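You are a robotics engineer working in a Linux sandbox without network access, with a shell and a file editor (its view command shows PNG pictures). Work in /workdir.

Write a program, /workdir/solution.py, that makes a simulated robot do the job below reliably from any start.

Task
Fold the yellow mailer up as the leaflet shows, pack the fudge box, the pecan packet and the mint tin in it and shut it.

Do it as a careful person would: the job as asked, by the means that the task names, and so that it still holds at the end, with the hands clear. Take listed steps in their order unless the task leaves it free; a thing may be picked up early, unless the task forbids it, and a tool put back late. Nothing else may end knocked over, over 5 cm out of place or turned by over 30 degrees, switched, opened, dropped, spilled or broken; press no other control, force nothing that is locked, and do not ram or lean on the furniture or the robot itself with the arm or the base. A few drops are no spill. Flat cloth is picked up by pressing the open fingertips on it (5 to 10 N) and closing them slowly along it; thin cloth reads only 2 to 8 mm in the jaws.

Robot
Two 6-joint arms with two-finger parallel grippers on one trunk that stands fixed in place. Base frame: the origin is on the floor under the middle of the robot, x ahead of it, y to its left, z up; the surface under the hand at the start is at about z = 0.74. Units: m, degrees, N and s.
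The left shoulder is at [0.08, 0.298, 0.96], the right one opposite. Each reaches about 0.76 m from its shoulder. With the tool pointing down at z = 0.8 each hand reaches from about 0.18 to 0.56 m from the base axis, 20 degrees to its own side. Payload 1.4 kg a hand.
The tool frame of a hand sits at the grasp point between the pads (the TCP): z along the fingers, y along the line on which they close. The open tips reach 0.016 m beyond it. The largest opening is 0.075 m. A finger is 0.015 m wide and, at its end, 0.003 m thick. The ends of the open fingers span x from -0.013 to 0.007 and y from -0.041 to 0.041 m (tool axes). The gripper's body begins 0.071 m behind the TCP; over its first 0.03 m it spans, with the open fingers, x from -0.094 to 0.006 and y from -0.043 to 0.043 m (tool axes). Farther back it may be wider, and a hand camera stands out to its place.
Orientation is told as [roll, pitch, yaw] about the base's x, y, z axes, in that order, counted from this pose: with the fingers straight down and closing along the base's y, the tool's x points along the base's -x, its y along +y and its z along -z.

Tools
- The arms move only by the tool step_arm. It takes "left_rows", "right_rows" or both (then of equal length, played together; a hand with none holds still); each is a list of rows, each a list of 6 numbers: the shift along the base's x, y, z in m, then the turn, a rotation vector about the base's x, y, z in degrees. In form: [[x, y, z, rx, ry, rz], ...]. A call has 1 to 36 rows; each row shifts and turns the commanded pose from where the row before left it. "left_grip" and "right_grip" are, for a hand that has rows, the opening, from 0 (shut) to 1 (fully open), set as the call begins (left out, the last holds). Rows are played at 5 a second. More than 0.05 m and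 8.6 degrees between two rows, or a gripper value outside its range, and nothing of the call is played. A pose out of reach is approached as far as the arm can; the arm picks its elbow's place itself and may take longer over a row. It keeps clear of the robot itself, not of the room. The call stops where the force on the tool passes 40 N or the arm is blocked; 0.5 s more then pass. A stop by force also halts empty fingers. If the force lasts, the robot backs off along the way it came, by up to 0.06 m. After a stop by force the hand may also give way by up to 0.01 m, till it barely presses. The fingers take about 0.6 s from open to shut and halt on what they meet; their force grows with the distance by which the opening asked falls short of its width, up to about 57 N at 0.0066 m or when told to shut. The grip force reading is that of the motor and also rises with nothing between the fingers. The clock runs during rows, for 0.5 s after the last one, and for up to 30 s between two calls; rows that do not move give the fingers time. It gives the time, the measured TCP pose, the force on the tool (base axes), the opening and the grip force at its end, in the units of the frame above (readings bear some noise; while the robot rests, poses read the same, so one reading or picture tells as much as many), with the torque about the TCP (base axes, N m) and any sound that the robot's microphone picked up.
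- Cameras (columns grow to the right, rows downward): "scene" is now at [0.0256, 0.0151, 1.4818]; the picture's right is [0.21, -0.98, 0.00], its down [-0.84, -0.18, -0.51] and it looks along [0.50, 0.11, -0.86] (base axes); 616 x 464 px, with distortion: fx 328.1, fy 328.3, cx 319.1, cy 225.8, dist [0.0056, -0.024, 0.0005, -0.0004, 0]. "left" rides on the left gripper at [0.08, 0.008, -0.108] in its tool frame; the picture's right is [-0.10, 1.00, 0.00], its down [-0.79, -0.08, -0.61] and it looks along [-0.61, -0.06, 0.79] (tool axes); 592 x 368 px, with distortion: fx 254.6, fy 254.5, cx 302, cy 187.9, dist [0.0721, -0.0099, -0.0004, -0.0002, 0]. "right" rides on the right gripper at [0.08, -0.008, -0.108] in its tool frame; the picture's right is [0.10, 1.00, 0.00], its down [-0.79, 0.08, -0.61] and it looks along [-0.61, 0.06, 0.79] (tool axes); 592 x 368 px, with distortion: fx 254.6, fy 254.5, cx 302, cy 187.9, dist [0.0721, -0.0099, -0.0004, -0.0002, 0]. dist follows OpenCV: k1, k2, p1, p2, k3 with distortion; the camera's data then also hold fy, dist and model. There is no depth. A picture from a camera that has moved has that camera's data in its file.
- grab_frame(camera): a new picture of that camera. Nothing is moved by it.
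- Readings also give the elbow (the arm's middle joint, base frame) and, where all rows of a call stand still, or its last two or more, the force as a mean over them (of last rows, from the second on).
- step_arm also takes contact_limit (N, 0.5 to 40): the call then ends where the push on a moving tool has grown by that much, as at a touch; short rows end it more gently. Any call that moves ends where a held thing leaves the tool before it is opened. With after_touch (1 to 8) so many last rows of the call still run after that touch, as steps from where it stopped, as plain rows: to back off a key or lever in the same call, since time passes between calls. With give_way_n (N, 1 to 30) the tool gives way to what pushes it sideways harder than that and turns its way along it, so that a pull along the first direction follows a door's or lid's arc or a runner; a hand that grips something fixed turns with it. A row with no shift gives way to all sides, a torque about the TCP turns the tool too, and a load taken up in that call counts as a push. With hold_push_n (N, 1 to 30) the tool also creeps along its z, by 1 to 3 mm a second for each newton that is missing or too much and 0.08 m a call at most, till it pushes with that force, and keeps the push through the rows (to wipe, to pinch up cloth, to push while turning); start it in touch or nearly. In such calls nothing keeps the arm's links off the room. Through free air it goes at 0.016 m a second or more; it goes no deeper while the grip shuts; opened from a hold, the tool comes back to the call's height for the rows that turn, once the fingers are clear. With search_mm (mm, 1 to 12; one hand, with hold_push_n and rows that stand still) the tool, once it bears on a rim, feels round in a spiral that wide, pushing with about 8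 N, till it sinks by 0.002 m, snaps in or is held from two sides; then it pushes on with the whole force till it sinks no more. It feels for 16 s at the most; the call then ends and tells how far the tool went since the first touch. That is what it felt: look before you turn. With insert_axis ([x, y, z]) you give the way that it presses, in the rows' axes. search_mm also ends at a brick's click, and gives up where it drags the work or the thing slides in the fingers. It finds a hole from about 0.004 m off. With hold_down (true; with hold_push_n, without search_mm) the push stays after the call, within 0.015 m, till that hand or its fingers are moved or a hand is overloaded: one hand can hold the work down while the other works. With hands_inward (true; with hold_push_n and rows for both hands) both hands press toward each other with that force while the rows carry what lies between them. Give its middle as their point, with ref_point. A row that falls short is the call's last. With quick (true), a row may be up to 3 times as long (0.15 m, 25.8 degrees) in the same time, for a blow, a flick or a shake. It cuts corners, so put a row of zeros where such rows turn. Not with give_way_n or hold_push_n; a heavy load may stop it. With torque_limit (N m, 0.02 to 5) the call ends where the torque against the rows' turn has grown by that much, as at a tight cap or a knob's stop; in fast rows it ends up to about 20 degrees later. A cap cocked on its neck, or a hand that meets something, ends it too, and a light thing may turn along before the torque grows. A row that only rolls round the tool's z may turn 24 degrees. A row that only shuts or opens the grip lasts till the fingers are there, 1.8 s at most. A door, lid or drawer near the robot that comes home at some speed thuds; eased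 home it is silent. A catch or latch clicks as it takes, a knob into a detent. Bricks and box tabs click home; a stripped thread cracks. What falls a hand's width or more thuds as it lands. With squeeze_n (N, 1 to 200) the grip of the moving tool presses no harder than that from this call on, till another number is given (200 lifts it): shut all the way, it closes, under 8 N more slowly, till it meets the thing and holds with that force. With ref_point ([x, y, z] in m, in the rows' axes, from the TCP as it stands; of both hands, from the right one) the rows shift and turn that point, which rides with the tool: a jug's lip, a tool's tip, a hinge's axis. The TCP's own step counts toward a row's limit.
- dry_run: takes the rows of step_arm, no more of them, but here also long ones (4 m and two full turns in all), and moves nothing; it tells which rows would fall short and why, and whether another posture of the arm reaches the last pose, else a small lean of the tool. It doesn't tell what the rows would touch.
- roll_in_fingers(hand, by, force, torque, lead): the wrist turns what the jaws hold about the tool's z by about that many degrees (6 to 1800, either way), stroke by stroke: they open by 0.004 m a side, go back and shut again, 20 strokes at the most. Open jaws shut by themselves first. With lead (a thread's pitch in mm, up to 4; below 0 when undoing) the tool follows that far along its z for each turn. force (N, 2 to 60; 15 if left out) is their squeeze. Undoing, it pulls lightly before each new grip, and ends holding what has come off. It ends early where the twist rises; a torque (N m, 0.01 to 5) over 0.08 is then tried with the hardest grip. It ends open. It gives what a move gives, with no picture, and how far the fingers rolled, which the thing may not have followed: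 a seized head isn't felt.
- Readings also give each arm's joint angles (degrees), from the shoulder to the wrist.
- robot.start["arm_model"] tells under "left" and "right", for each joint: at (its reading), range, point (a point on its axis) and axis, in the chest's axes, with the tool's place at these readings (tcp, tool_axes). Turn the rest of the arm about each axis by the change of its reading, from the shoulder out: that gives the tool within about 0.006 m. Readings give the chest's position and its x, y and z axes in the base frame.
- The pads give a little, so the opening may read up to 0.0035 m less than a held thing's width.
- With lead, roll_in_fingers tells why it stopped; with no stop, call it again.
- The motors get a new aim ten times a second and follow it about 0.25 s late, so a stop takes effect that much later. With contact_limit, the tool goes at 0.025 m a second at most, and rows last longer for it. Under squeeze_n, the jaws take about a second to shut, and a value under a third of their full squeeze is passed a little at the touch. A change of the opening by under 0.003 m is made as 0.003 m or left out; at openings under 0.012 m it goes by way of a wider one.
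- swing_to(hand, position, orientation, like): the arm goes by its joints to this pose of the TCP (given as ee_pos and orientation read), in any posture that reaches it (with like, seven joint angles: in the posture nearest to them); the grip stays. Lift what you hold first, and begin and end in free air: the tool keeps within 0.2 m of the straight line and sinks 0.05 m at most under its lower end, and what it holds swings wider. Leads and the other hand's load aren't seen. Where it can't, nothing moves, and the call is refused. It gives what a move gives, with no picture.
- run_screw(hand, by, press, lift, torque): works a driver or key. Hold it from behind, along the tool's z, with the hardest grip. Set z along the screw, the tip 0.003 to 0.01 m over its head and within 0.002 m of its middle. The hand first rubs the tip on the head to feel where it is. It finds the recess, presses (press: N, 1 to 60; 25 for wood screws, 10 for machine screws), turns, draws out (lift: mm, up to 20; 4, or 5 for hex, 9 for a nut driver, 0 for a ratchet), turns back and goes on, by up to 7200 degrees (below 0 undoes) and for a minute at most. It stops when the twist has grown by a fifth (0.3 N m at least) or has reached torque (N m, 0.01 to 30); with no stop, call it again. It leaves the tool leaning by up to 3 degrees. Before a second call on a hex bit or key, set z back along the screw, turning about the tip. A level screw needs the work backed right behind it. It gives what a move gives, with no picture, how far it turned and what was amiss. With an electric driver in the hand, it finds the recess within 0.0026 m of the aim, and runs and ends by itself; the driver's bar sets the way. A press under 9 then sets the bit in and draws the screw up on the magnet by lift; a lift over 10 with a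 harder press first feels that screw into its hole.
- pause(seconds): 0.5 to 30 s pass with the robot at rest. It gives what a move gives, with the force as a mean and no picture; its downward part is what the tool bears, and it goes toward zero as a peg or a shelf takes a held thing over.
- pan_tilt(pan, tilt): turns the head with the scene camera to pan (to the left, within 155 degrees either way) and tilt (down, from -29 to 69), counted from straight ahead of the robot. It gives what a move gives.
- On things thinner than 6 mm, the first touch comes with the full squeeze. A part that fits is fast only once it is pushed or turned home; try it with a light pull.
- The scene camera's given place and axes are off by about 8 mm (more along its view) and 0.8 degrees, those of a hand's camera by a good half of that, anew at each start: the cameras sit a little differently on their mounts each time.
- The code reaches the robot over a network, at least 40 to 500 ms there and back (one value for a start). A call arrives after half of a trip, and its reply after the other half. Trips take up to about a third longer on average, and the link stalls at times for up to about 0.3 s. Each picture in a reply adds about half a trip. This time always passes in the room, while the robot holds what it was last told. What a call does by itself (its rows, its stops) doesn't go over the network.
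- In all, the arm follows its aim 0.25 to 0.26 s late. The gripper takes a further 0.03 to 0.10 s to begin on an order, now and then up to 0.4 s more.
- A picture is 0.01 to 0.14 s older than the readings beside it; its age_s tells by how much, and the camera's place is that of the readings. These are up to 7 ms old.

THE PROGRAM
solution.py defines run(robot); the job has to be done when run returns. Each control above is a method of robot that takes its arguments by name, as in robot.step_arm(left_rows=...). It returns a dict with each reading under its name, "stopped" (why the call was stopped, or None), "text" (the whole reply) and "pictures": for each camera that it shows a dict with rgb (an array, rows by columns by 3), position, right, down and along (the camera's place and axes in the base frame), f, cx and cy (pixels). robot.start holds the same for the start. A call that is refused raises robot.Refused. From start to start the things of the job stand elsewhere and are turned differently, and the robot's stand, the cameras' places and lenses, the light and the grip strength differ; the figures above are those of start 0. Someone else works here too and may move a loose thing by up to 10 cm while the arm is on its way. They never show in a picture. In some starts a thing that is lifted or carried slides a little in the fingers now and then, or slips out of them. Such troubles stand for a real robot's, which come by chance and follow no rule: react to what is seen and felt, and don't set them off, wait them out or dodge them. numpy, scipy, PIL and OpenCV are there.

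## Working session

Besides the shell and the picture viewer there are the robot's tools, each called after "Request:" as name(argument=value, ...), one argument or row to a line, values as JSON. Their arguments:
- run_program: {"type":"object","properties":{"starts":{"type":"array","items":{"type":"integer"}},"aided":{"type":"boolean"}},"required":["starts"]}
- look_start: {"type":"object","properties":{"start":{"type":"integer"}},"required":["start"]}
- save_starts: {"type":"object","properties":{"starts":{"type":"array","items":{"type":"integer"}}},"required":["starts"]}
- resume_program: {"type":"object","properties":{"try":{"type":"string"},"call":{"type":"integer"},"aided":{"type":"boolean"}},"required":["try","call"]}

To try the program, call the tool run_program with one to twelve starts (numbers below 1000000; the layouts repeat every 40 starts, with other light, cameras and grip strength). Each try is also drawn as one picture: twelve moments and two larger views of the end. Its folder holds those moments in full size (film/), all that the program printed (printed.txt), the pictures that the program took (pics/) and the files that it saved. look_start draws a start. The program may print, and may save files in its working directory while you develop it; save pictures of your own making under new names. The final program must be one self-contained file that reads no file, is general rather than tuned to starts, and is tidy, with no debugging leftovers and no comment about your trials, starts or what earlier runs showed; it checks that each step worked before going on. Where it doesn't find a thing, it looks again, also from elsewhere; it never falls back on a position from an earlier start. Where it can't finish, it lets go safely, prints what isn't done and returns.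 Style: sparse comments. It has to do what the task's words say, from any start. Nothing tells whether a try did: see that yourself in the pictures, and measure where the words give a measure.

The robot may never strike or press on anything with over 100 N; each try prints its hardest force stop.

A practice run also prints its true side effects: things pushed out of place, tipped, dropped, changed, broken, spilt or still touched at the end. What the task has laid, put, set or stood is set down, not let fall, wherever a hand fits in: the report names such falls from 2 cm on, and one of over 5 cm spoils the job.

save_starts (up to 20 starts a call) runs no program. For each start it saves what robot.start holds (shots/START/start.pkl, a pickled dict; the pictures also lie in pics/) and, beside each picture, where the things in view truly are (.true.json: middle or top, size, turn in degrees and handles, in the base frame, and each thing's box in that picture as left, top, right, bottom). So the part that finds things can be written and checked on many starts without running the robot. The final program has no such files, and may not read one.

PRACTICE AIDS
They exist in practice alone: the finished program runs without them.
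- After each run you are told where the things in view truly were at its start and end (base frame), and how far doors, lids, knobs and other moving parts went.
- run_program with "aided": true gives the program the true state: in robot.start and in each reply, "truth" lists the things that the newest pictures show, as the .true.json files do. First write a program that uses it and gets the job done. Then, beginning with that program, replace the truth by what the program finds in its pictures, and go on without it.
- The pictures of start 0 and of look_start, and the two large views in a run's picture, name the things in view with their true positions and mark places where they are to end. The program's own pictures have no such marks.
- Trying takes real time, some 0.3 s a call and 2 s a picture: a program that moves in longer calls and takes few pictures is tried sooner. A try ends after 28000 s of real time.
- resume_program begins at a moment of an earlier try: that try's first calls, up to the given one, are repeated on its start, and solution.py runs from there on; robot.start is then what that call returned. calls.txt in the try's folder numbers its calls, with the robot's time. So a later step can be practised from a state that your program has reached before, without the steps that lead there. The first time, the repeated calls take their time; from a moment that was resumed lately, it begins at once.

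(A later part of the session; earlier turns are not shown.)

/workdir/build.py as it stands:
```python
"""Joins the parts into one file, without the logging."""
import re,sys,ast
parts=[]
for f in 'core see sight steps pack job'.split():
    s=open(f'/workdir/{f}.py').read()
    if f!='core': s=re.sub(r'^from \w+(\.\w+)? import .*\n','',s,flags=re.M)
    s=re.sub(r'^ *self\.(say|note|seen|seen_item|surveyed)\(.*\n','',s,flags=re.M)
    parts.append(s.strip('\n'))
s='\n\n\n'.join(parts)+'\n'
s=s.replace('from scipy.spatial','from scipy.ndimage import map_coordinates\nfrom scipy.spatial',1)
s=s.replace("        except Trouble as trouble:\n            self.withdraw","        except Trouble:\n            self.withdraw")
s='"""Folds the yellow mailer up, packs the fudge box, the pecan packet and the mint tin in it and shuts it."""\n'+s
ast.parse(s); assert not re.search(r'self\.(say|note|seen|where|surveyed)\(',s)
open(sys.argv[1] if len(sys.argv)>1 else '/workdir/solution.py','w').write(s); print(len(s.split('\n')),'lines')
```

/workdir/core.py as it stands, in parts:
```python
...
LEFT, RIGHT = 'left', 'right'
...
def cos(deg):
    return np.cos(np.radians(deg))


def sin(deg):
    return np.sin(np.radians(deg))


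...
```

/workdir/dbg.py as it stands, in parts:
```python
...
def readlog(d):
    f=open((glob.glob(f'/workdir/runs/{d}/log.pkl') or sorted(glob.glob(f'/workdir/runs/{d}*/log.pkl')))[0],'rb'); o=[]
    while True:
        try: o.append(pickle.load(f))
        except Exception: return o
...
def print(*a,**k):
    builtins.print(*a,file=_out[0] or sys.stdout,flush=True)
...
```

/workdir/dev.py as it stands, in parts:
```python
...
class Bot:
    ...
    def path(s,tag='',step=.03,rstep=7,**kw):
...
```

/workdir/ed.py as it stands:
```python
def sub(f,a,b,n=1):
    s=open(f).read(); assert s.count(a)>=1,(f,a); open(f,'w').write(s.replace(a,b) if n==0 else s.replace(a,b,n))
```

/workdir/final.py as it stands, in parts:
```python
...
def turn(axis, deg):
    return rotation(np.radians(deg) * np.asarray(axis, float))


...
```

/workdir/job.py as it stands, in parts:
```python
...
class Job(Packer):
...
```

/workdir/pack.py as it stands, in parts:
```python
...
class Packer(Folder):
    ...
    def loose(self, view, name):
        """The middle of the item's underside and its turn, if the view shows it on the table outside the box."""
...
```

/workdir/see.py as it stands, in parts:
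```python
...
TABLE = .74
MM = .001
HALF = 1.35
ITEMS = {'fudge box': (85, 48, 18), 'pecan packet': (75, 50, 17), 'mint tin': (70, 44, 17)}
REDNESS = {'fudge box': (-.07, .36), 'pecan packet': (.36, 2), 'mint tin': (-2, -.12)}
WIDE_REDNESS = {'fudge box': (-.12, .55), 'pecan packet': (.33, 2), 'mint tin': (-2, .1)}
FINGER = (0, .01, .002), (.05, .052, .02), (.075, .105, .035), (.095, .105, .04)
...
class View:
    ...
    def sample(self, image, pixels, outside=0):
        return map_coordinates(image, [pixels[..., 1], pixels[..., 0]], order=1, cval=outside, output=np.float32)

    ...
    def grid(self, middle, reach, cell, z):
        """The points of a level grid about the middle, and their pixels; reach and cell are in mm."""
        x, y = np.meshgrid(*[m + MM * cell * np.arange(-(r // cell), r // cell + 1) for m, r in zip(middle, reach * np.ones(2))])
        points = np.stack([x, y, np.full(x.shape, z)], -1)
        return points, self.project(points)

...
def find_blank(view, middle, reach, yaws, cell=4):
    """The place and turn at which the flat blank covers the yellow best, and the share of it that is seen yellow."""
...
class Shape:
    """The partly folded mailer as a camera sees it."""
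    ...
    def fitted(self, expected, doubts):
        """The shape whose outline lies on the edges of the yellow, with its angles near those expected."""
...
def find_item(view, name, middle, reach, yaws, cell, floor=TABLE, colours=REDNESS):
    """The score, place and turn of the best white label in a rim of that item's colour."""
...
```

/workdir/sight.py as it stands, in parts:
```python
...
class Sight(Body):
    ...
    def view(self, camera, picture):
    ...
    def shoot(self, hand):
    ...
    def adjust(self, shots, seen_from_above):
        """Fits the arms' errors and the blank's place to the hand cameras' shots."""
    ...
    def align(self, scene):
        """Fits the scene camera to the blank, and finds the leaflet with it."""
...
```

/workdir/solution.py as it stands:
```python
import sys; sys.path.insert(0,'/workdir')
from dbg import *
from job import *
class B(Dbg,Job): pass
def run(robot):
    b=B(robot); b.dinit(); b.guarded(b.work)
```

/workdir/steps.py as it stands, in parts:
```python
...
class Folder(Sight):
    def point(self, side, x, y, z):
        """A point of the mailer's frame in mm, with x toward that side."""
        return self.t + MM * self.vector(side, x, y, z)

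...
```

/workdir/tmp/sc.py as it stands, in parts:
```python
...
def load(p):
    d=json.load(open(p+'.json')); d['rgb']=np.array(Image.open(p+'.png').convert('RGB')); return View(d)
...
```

```bash
cd /workdir && cat tmp/rimstat.py; cat tmp/resurvey.py
```

```text
import sys; sys.path.insert(0,'/workdir')
from dbg import *
from job import *
import see
P=builtins.print
floors=dict(zip(ITEMS,2*HALF+np.cumsum([0]+[s[2] for s in ITEMS.values()])))
REAL=dict(REDNESS)
def rim(view,name,middle,yaw,lo,hi):
    l,w,h=ITEMS[name]; pts,pix=view.grid(middle,48,1,middle[2]+MM*h); u,v=((pts-middle)[...,:2]/MM).transpose(2,0,1)
    a,b=u*cos(yaw)+v*sin(yaw),v*cos(yaw)-u*sin(yaw); d=np.maximum(abs(a)-.435*l,abs(b)-.39*w); m=(d>lo)&(d<hi)
    r,g=[view.sample(view.rgb[...,k],pix)[m]+5 for k in (0,1)]
    return np.log(r.sum()/g.sum()),np.median(np.log(r/g))
rows=[]
for run in sorted(os.path.basename(x) for x in glob.glob('runs/1[012][0-9]_start*') if os.path.exists(x+'/dbg.txt') and os.path.exists(x+'/log.pkl') and os.path.exists(x+'/backdrop.pkl')):
    txt=open(f'runs/{run}/dbg.txt').read()
    if 'STEP pack' not in txt: continue
    L={e['n']:e for e in readlog(run) if e['name']!='state'}
    names=list(ITEMS); nxt=['STEP pack pecan','STEP pack mint','STEP fold_wings']
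    for k,name in enumerate(names):
        m=re.search(rf'\[(\d+)\] \d+s {nxt[k]}',txt); n=int(m[1]) if m else None
        if run=='128_start3001' and k==2: n=433
        if n is None: continue
        while n and not os.path.exists(f'runs/{run}/p{n:03d}_scene.pkl'): n-=1
        if n not in L: continue
        j=Job.__new__(Job); j.__dict__.update(L[n]['d']); j.backdrop=0
        v=j.view('scene',pickle.load(open(f'runs/{run}/p{n:03d}_scene.pkl','rb')))
        for test in names[k:k+2]:
            see.REDNESS.update(REAL); gated=find_item(v,test,j.t,(26,60),range(0,180,10),2,TABLE+MM*floors[test])[0]
            see.REDNESS.update(dict.fromkeys(ITEMS,(-9,9))); s,mid,yaw=find_item(v,test,j.t,(26,60),range(0,180,10),2,TABLE+MM*floors[test])
            rows.append((name,test,run,n,gated,s,*rim(v,test,mid,yaw,0,8),*rim(v,test,mid,yaw,1,4.5)))
pickle.dump(rows,open('tmp/rimstat.pkl','wb'))
for key in sorted({r[:2] for r in rows}):
    A=np.array([r[4:] for r in rows if r[:2]==key]); P(key,len(A),' gated, free, mean8, med8, mean4, med4')
    for q in (0,5,50,95,100): P('  ',q,np.round(np.percentile(A,q,axis=0),2))
import sys; sys.path.insert(0,'/workdir')
from dbg import *
from job import *
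import sight
def replay(run,cls=Job):
    L=readlog(run); calls=[e for e in L if e['name']=='grab_frame']
    j=cls.__new__(cls); j.__dict__.update(calls[0]['d']); j.backdrop=0
    def pic(e): return pickle.load(open(f"/workdir/runs/{run}/p{e['n']:03d}_{e['args']['camera']}.pkl",'rb'))
    scene=j.view('scene',pic(calls[0]))
    t,yaw,share=find_blank(scene,(.42,0),320,range(0,360,4))
    blank=Shape(scene,t,yaw,j.angles).fitted(j.angles,{}); j.t,j.R=blank.t,turn(Z,blank.yaw); j.align(scene)
    end=[e for e in L if e['name']=='state' and str(e['args']).startswith('SURVEY')][0]['n']
    shots=[]
    for e in calls:
        h=e['args']['camera']
        if e['n']>end or h=='scene': continue
        j.reply=e['d']['reply']; box=[]
        j.look=lambda c:(box.append(j.view(c,pic(e))),box[0])[1]
        s=j.shoot(h)
        if s: s['n']=e['n']; s['view']=box[0]; shots.append(s); j.adjust(shots,blank)
    del j.look
    return j,shots,blank
def resid(j,shots):
    out=[]
    for s in shots:
        tip,tool=j.arm[s['hand']].real.forward(s['q'])[:2]; lens=View.__new__(View)
        (lens.p,lens.R),(lens.K,lens.dist)=j.mount(s['hand'],j.error[s['hand']]),s['lens']
        seen=j.R@s['R']@lens.R.T
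        out.append((s['n'],s['hand'],(j.t+j.R@s['p']-seen@lens.p-tip)*1e3,np.degrees(rotvec(seen@tool.T)),[(lens.project(c)-p).round(1) for c,p in s['tips']]))
    return out
if __name__=='__main__':
  for run in sys.argv[1:]:
    j,shots,blank=replay(run); print(run)
    for n,h,a,b,c in resid(j,shots): print(' ',n,h,a.round(1),b.round(1),*c)
    v=[s['view'] for s in shots]
    ims=[]
    for s in shots:
        im=s['view'].rgb.copy(); w=s['view']; w.p,w.R=j.t+j.R@s['p'],j.R@s['R']
        for name,P in PANELS.items(): cv2.polylines(im,[np.int32(w.project(j.t+MM*(P[3]+[0,0,2.7])@j.R.T)*16)],True,(255,0,0),1,shift=4)
        for c,p in s['tips']: cv2.circle(im,tuple(np.int32(p)),3,(0,255,0))
        cv2.putText(im,str(s['n']),(5,15),0,.5,(0,255,0)); ims.append(im)
    ims+=[0*ims[0]]*(-len(ims)%3)
    if run==sys.argv[1]: cv2.imwrite('tmp/m.png',np.vstack([np.hstack(ims[i:i+3]) for i in range(0,len(ims),3)])[...,::-1])
```

```bash
cd /workdir && cat > tmp/wbcheck.py <<'E'
import sys; sys.path.insert(0,'/workdir')
from dbg import *
from job import *
import see
P=builtins.print
bal=see.balanced
floors=dict(zip(ITEMS,2*HALF+np.cumsum([0]+[s[2] for s in ITEMS.values()])))
FREE=dict.fromkeys(ITEMS,(-9,9))
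def rim(view,name,middle,yaw):
    l,w,h=ITEMS[name]; pts,pix=view.grid(middle,48,1,middle[2]+MM*h); u,v=((pts-middle)[...,:2]/MM).transpose(2,0,1)
    a,b=u*cos(yaw)+v*sin(yaw),v*cos(yaw)-u*sin(yaw); d=np.maximum(abs(a)-.435*l,abs(b)-.39*w); m=(d>0)&(d<8)
    r,g=[view.sample(view.rgb[...,k],pix)[m]+5 for k in (0,1)]
    return np.log(r.sum()/g.sum())
out={}
for run in sorted(os.path.basename(x) for p in sys.argv[1:] for x in glob.glob(f'runs/{p}*')):
    txt=open(f'runs/{run}/dbg.txt').read(); L={e['n']:e for e in readlog(run) if e['name']!='state'}
    for n,name,sc,x,y,yaw,ex,ey in re.findall(r'\[(\d+)\] item (\w+ \w+) ([\d.]+) \[ *([-\d.]+) +([-\d.]+) *\] ([-\d]+) err\[ *([-\d.]+) +([-\d.]+)',txt):
        n=int(n); f=glob.glob(f'runs/{run}/p{n:03d}_*.pkl')
        if not f or abs(float(ex))+abs(float(ey))>25: continue
        cam=f[0].split('_')[-1][:-4]; j=Job.__new__(Job); j.__dict__.update(L[n]['d']); j.backdrop=0
        mid=np.array([float(x),float(y),TABLE]); inbox=np.linalg.norm(mid-j.t)<.05
        for mode in (0,1):
            see.balanced=bal if mode else np.float32
            v=j.view(cam,pickle.load(open(f[0],'rb')))
            s,m,a=find_item(v,name,mid,4,float(yaw)+np.arange(-2,3,2),2,TABLE+MM*floors[name]*inbox,FREE)
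            out.setdefault((name,'box' if inbox else 'scene' if cam=='scene' else 'hand',mode),[]).append((s,rim(v,name,m,a)))
for k in sorted(out):
    A=np.array(out[k]); P(k,len(A),'score',np.percentile(A[:,0],[0,5,50]).round(2),'red',np.percentile(A[:,1],[0,3,50,97,100]).round(2))
E
cat > tmp/wbshots.py <<'E'
import sys; sys.path.insert(0,'/workdir'); sys.path.insert(0,'/workdir/tmp')
from dbg import *
from job import *
import see
P=builtins.print
bal=see.balanced
for run in sys.argv[1:]:
  for mode in (0,1):
    see.balanced=bal if mode else np.float32
    L=readlog(run); calls=[e for e in L if e['name']=='grab_frame']
    j=Job.__new__(Job); j.__dict__.update(calls[0]['d']); j.backdrop=0
    def pic(e): return pickle.load(open(f"/workdir/runs/{run}/p{e['n']:03d}_{e['args']['camera']}.pkl",'rb'))
    scene=j.view('scene',pic(calls[0]))
    t,yaw,share=find_blank(scene,(.42,0),320,range(0,360,4))
    blank=Shape(scene,t,yaw,j.angles).fitted(j.angles,{}); j.t,j.R=blank.t,turn(Z,blank.yaw); j.align(scene)
    shots=[]; o=''
    for e in calls:
        h=e['args']['camera']
        if e['n']>(19 if '3019' in run else 35) or h=='scene': continue
        j.reply=e['d']['reply']; j.look=lambda c:j.view(c,pic(e))
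        s=j.shoot(h); o+=str(len(s['tips'])) if s else '-'
        if s: shots.append(s); j.adjust(shots,blank)
    P(run,mode,o,round(share,2),j.t[:2].round(4),round(j.yaw(),2),j.foot[:,:2].ravel().round(2))
E
(time python3 tmp/wbcheck.py 128_ 129_ 133_) > tmp/o1.txt 2>&1 & time python3 tmp/wbshots.py 133_start3019 133_start3015 128_start3002 129_start3016 133_start3020; wait; cat tmp/o1.txt
```

```text
133_start3019 0 ----- 0.97 [ 0.5312 -0.0592] 119.45 [ 0.69 -0.19  0.67  0.19]
133_start3019 1 12221 0.96 [ 0.5487 -0.061 ] 118.31 [ 0.69 -0.19  0.67  0.19]
133_start3015 0 1222122220 0.94 [0.3983 0.073 ] -110.61 [ 0.65 -0.2   0.7   0.17]
133_start3015 1 1222122220 0.97 [0.3982 0.073 ] -110.62 [ 0.66 -0.15  0.71  0.23]
128_start3002 0 2212122121 0.91 [0.3951 0.0664] -161.93 [ 0.72 -0.06  0.64  0.31]
128_start3002 1 2212122121 0.95 [0.3948 0.0665] -161.94 [ 0.71 -0.    0.63  0.37]
129_start3016 0 1222122221 0.96 [0.4401 0.1145] -108.61 [ 0.74 -0.25  0.77  0.13]
129_start3016 1 1222122221 0.98 [0.44   0.1145] -108.65 [ 0.74 -0.25  0.77  0.13]
133_start3020 0 2212122221 0.94 [0.4545 0.1526] -162.03 [ 0.7  -0.02  0.7   0.36]
133_start3020 1 2212122221 0.94 [0.4544 0.1526] -162.06 [ 0.7  -0.02  0.7   0.36]
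('fudge box', 'box', 0) 9 score [0.46 0.48 0.75] red [0.2  0.2  0.25 0.35 0.37]
('fudge box', 'box', 1) 9 score [0.46 0.48 0.75] red [0.26 0.26 0.31 0.36 0.37]
('fudge box', 'hand', 0) 52 score [0.47 0.48 2.16] red [0.04 0.04 0.19 0.31 0.34]
('fudge box', 'hand', 1) 52 score [0.43 0.45 2.16] red [0.16 0.16 0.24 0.38 0.39]
('fudge box', 'scene', 0) 81 score [1.44 1.46 2.07] red [0.03 0.08 0.15 0.24 0.25]
('fudge box', 'scene', 1) 81 score [1.4  1.42 2.07] red [0.16 0.18 0.22 0.26 0.32]
('mint tin', 'box', 0) 54 score [0.01 0.03 0.16] red [-0.36 -0.34 -0.03  0.1   0.11]
('mint tin', 'box', 1) 54 score [0.01 0.03 0.16] red [-0.31 -0.25  0.04  0.12  0.13]
('mint tin', 'hand', 0) 55 score [0.96 1.63 2.03] red [-0.62 -0.57 -0.46 -0.32 -0.3 ]
('mint tin', 'hand', 1) 55 score [0.92 1.56 1.97] red [-0.54 -0.5  -0.4  -0.27 -0.23]
('mint tin', 'scene', 0) 96 score [1.35 1.59 1.8 ] red [-0.52 -0.52 -0.41 -0.29 -0.28]
('mint tin', 'scene', 1) 96 score [1.35 1.6  1.81] red [-0.45 -0.44 -0.36 -0.27 -0.25]
('pecan packet', 'box', 0) 52 score [0.12 0.15 1.05] red [0.4  0.41 0.56 0.78 0.82]
('pecan packet', 'box', 1) 52 score [0.12 0.15 1.05] red [0.46 0.49 0.61 0.81 0.82]
('pecan packet', 'hand', 0) 50 score [1.37 1.81 2.21] red [0.38 0.56 0.77 1.01 1.02]
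('pecan packet', 'hand', 1) 50 score [1.37 1.82 2.21] red [0.39 0.66 0.85 1.07 1.1 ]
('pecan packet', 'scene', 0) 90 score [1.54 1.61 1.93] red [0.43 0.46 0.61 0.75 0.76]
('pecan packet', 'scene', 1) 90 score [1.54 1.61 1.93] red [0.53 0.57 0.66 0.76 0.78]

real	0m46.510s
user	0m43.085s
sys	0m1.619s
real	0m37.351s
user	0m37.137s
sys	0m0.331s
```

```bash
cd /workdir && python3 - <<'E'
from ed import sub
sub('see.py',"REDNESS = {'fudge box': (-.07, .36), 'pecan packet': (.36, 2), 'mint tin': (-2, -.12)}","REDNESS = {'fudge box': (-.02, .41), 'pecan packet': (.41, 2), 'mint tin': (-2, -.08)}")
sub('see.py',"WIDE_REDNESS = {'fudge box': (-.12, .55), 'pecan packet': (.33, 2), 'mint tin': (-2, .1)}","WIDE_REDNESS = {'fudge box': (-.05, .58), 'pecan packet': (.38, 2), 'mint tin': (-2, .15)}")
E
cat > tmp/wbpacked.py <<'E'
import sys; sys.path.insert(0,'/workdir')
from dbg import *
from job import *
P=builtins.print
floors=dict(zip(ITEMS,2*HALF+np.cumsum([0]+[s[2] for s in ITEMS.values()])))
out={}
for run in sorted(os.path.basename(x) for p in sys.argv[1:] for x in glob.glob(f'runs/{p}*')):
    txt=open(f'runs/{run}/dbg.txt').read()
    if 'STEP fold_wings' not in txt: continue
    L={e['n']:e for e in readlog(run) if e['name']!='state'}
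    for name,this,nxt in zip(ITEMS,['fudge','pecan','mint'],['STEP pack pecan','STEP pack mint','STEP fold_wings']):
        for after,key in ((0,'STEP pack '+this),(1,nxt)):
            n=int(re.search(rf'\[(\d+)\] \d+s {key}',txt)[1])+(not after)
            while not os.path.exists(f'runs/{run}/p{n:03d}_scene.pkl'): n-=1
            j=Job.__new__(Job); j.__dict__.update(L[n]['d']); j.backdrop=0
            v=j.view('scene',pickle.load(open(f'runs/{run}/p{n:03d}_scene.pkl','rb'))); floor=floors[name]
            fit=find_item(v,name,j.t,(26,60),range(0,180,10),2,TABLE+MM*floor,WIDE_REDNESS)
            centre=v.grid(j.point(LEFT,0,8,0),15,3,TABLE+MM*(floor+ITEMS[name][2]))[1]
            j.seen_item=lambda *a:0
            out.setdefault((name,after),[]).append((fit[0],(v.sample(v.share,centre)<.42).mean(),bool(j.loose(v,name))))
for k in sorted(out):
    A=np.array(out[k],float); P(k,len(A),'score',np.percentile(A[:,0],[0,10,50,100]).round(2),'white',np.percentile(A[:,1],[0,50,100]).round(2),'loose',A[:,2].mean().round(2))
E
python3 tmp/wbpacked.py 128_ 129_ > tmp/o1.txt 2>&1 & python3 tmp/wbpacked.py 133_; wait; cat tmp/o1.txt; python3 build.py; python3 -m pyflakes solution.py 2>&1 | head; wc solution.py; grep -nE "\.say|\.note\(|seen_item|\.seen\(|surveyed|open\(" solution.py
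```

```text
('fudge box', 0) 11 score [0.24 0.26 0.31 0.38] white [0. 0. 0.] loose 1.0
('fudge box', 1) 11 score [0.51 0.57 0.67 1.04] white [0.93 0.99 1.  ] loose 0.0
('mint tin', 0) 11 score [0. 0. 0. 0.] white [0.93 1.   1.  ] loose 1.0
('mint tin', 1) 11 score [1.42 1.5  1.62 1.93] white [1. 1. 1.] loose 0.0
('pecan packet', 0) 11 score [0.   0.   0.   0.24] white [0.9  0.98 1.  ] loose 1.0
('pecan packet', 1) 11 score [1.54 1.59 1.86 2.33] white [0.99 1.   1.  ] loose 0.0
('fudge box', 0) 14 score [0.19 0.22 0.3  0.39] white [0.   0.   0.01] loose 1.0
('fudge box', 1) 14 score [0.44 0.5  0.62 1.21] white [0.88 1.   1.  ] loose 0.0
('mint tin', 0) 14 score [ 0.  0. -0.  0.] white [1. 1. 1.] loose 1.0
('mint tin', 1) 14 score [1.29 1.47 1.82 2.21] white [1. 1. 1.] loose 0.0
('pecan packet', 0) 14 score [ 0.    0.   -0.    0.04] white [0.91 0.99 1.  ] loose 1.0
('pecan packet', 1) 14 score [1.79 1.87 2.09 2.32] white [1. 1. 1.] loose 0.0
1862 lines
python3.13: No module named pyflakes
 1861 11804 93811 solution.py
```

```bash
cd /workdir && cp solution.py tmp/final_134.py && python3 -c "
import ast,sys
src=open('solution.py').read(); t=ast.parse(src)
names={n.id for n in ast.walk(t) if isinstance(n,ast.Name) and isinstance(n.ctx,ast.Load)}|{n.attr for n in ast.walk(t) if isinstance(n,ast.Attribute)}
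for n in ast.walk(t):
    if isinstance(n,(ast.FunctionDef,ast.ClassDef)) and n.name not in names and n.name not in('run','__init__'): print('unused',n.name)
import solution; print('ok')
"; head -20 solution.py
```

```text
ok
"""Folds the yellow mailer up, packs the fudge box, the pecan packet and the mint tin in it and shuts it."""
import re
from contextlib import suppress
from copy import copy
from itertools import product

import cv2
import numpy as np
from scipy.ndimage import map_coordinates
from scipy.spatial.transform import Rotation

LEFT, RIGHT = 'left', 'right'
HANDS = (LEFT, RIGHT)
OTHER = {LEFT: RIGHT, RIGHT: LEFT}
SIGN = {LEFT: -1, RIGHT: 1}
X, Y, Z = np.eye(3)
DOWN = np.diag([-1., 1., -1.])
TIP = np.array([-.002, 0, .016])
JOINTS = [0, 1, 3, 4, 5, 6]
FRICTION = np.radians([.28, 1.05, .82, .7, .7, .75])
```

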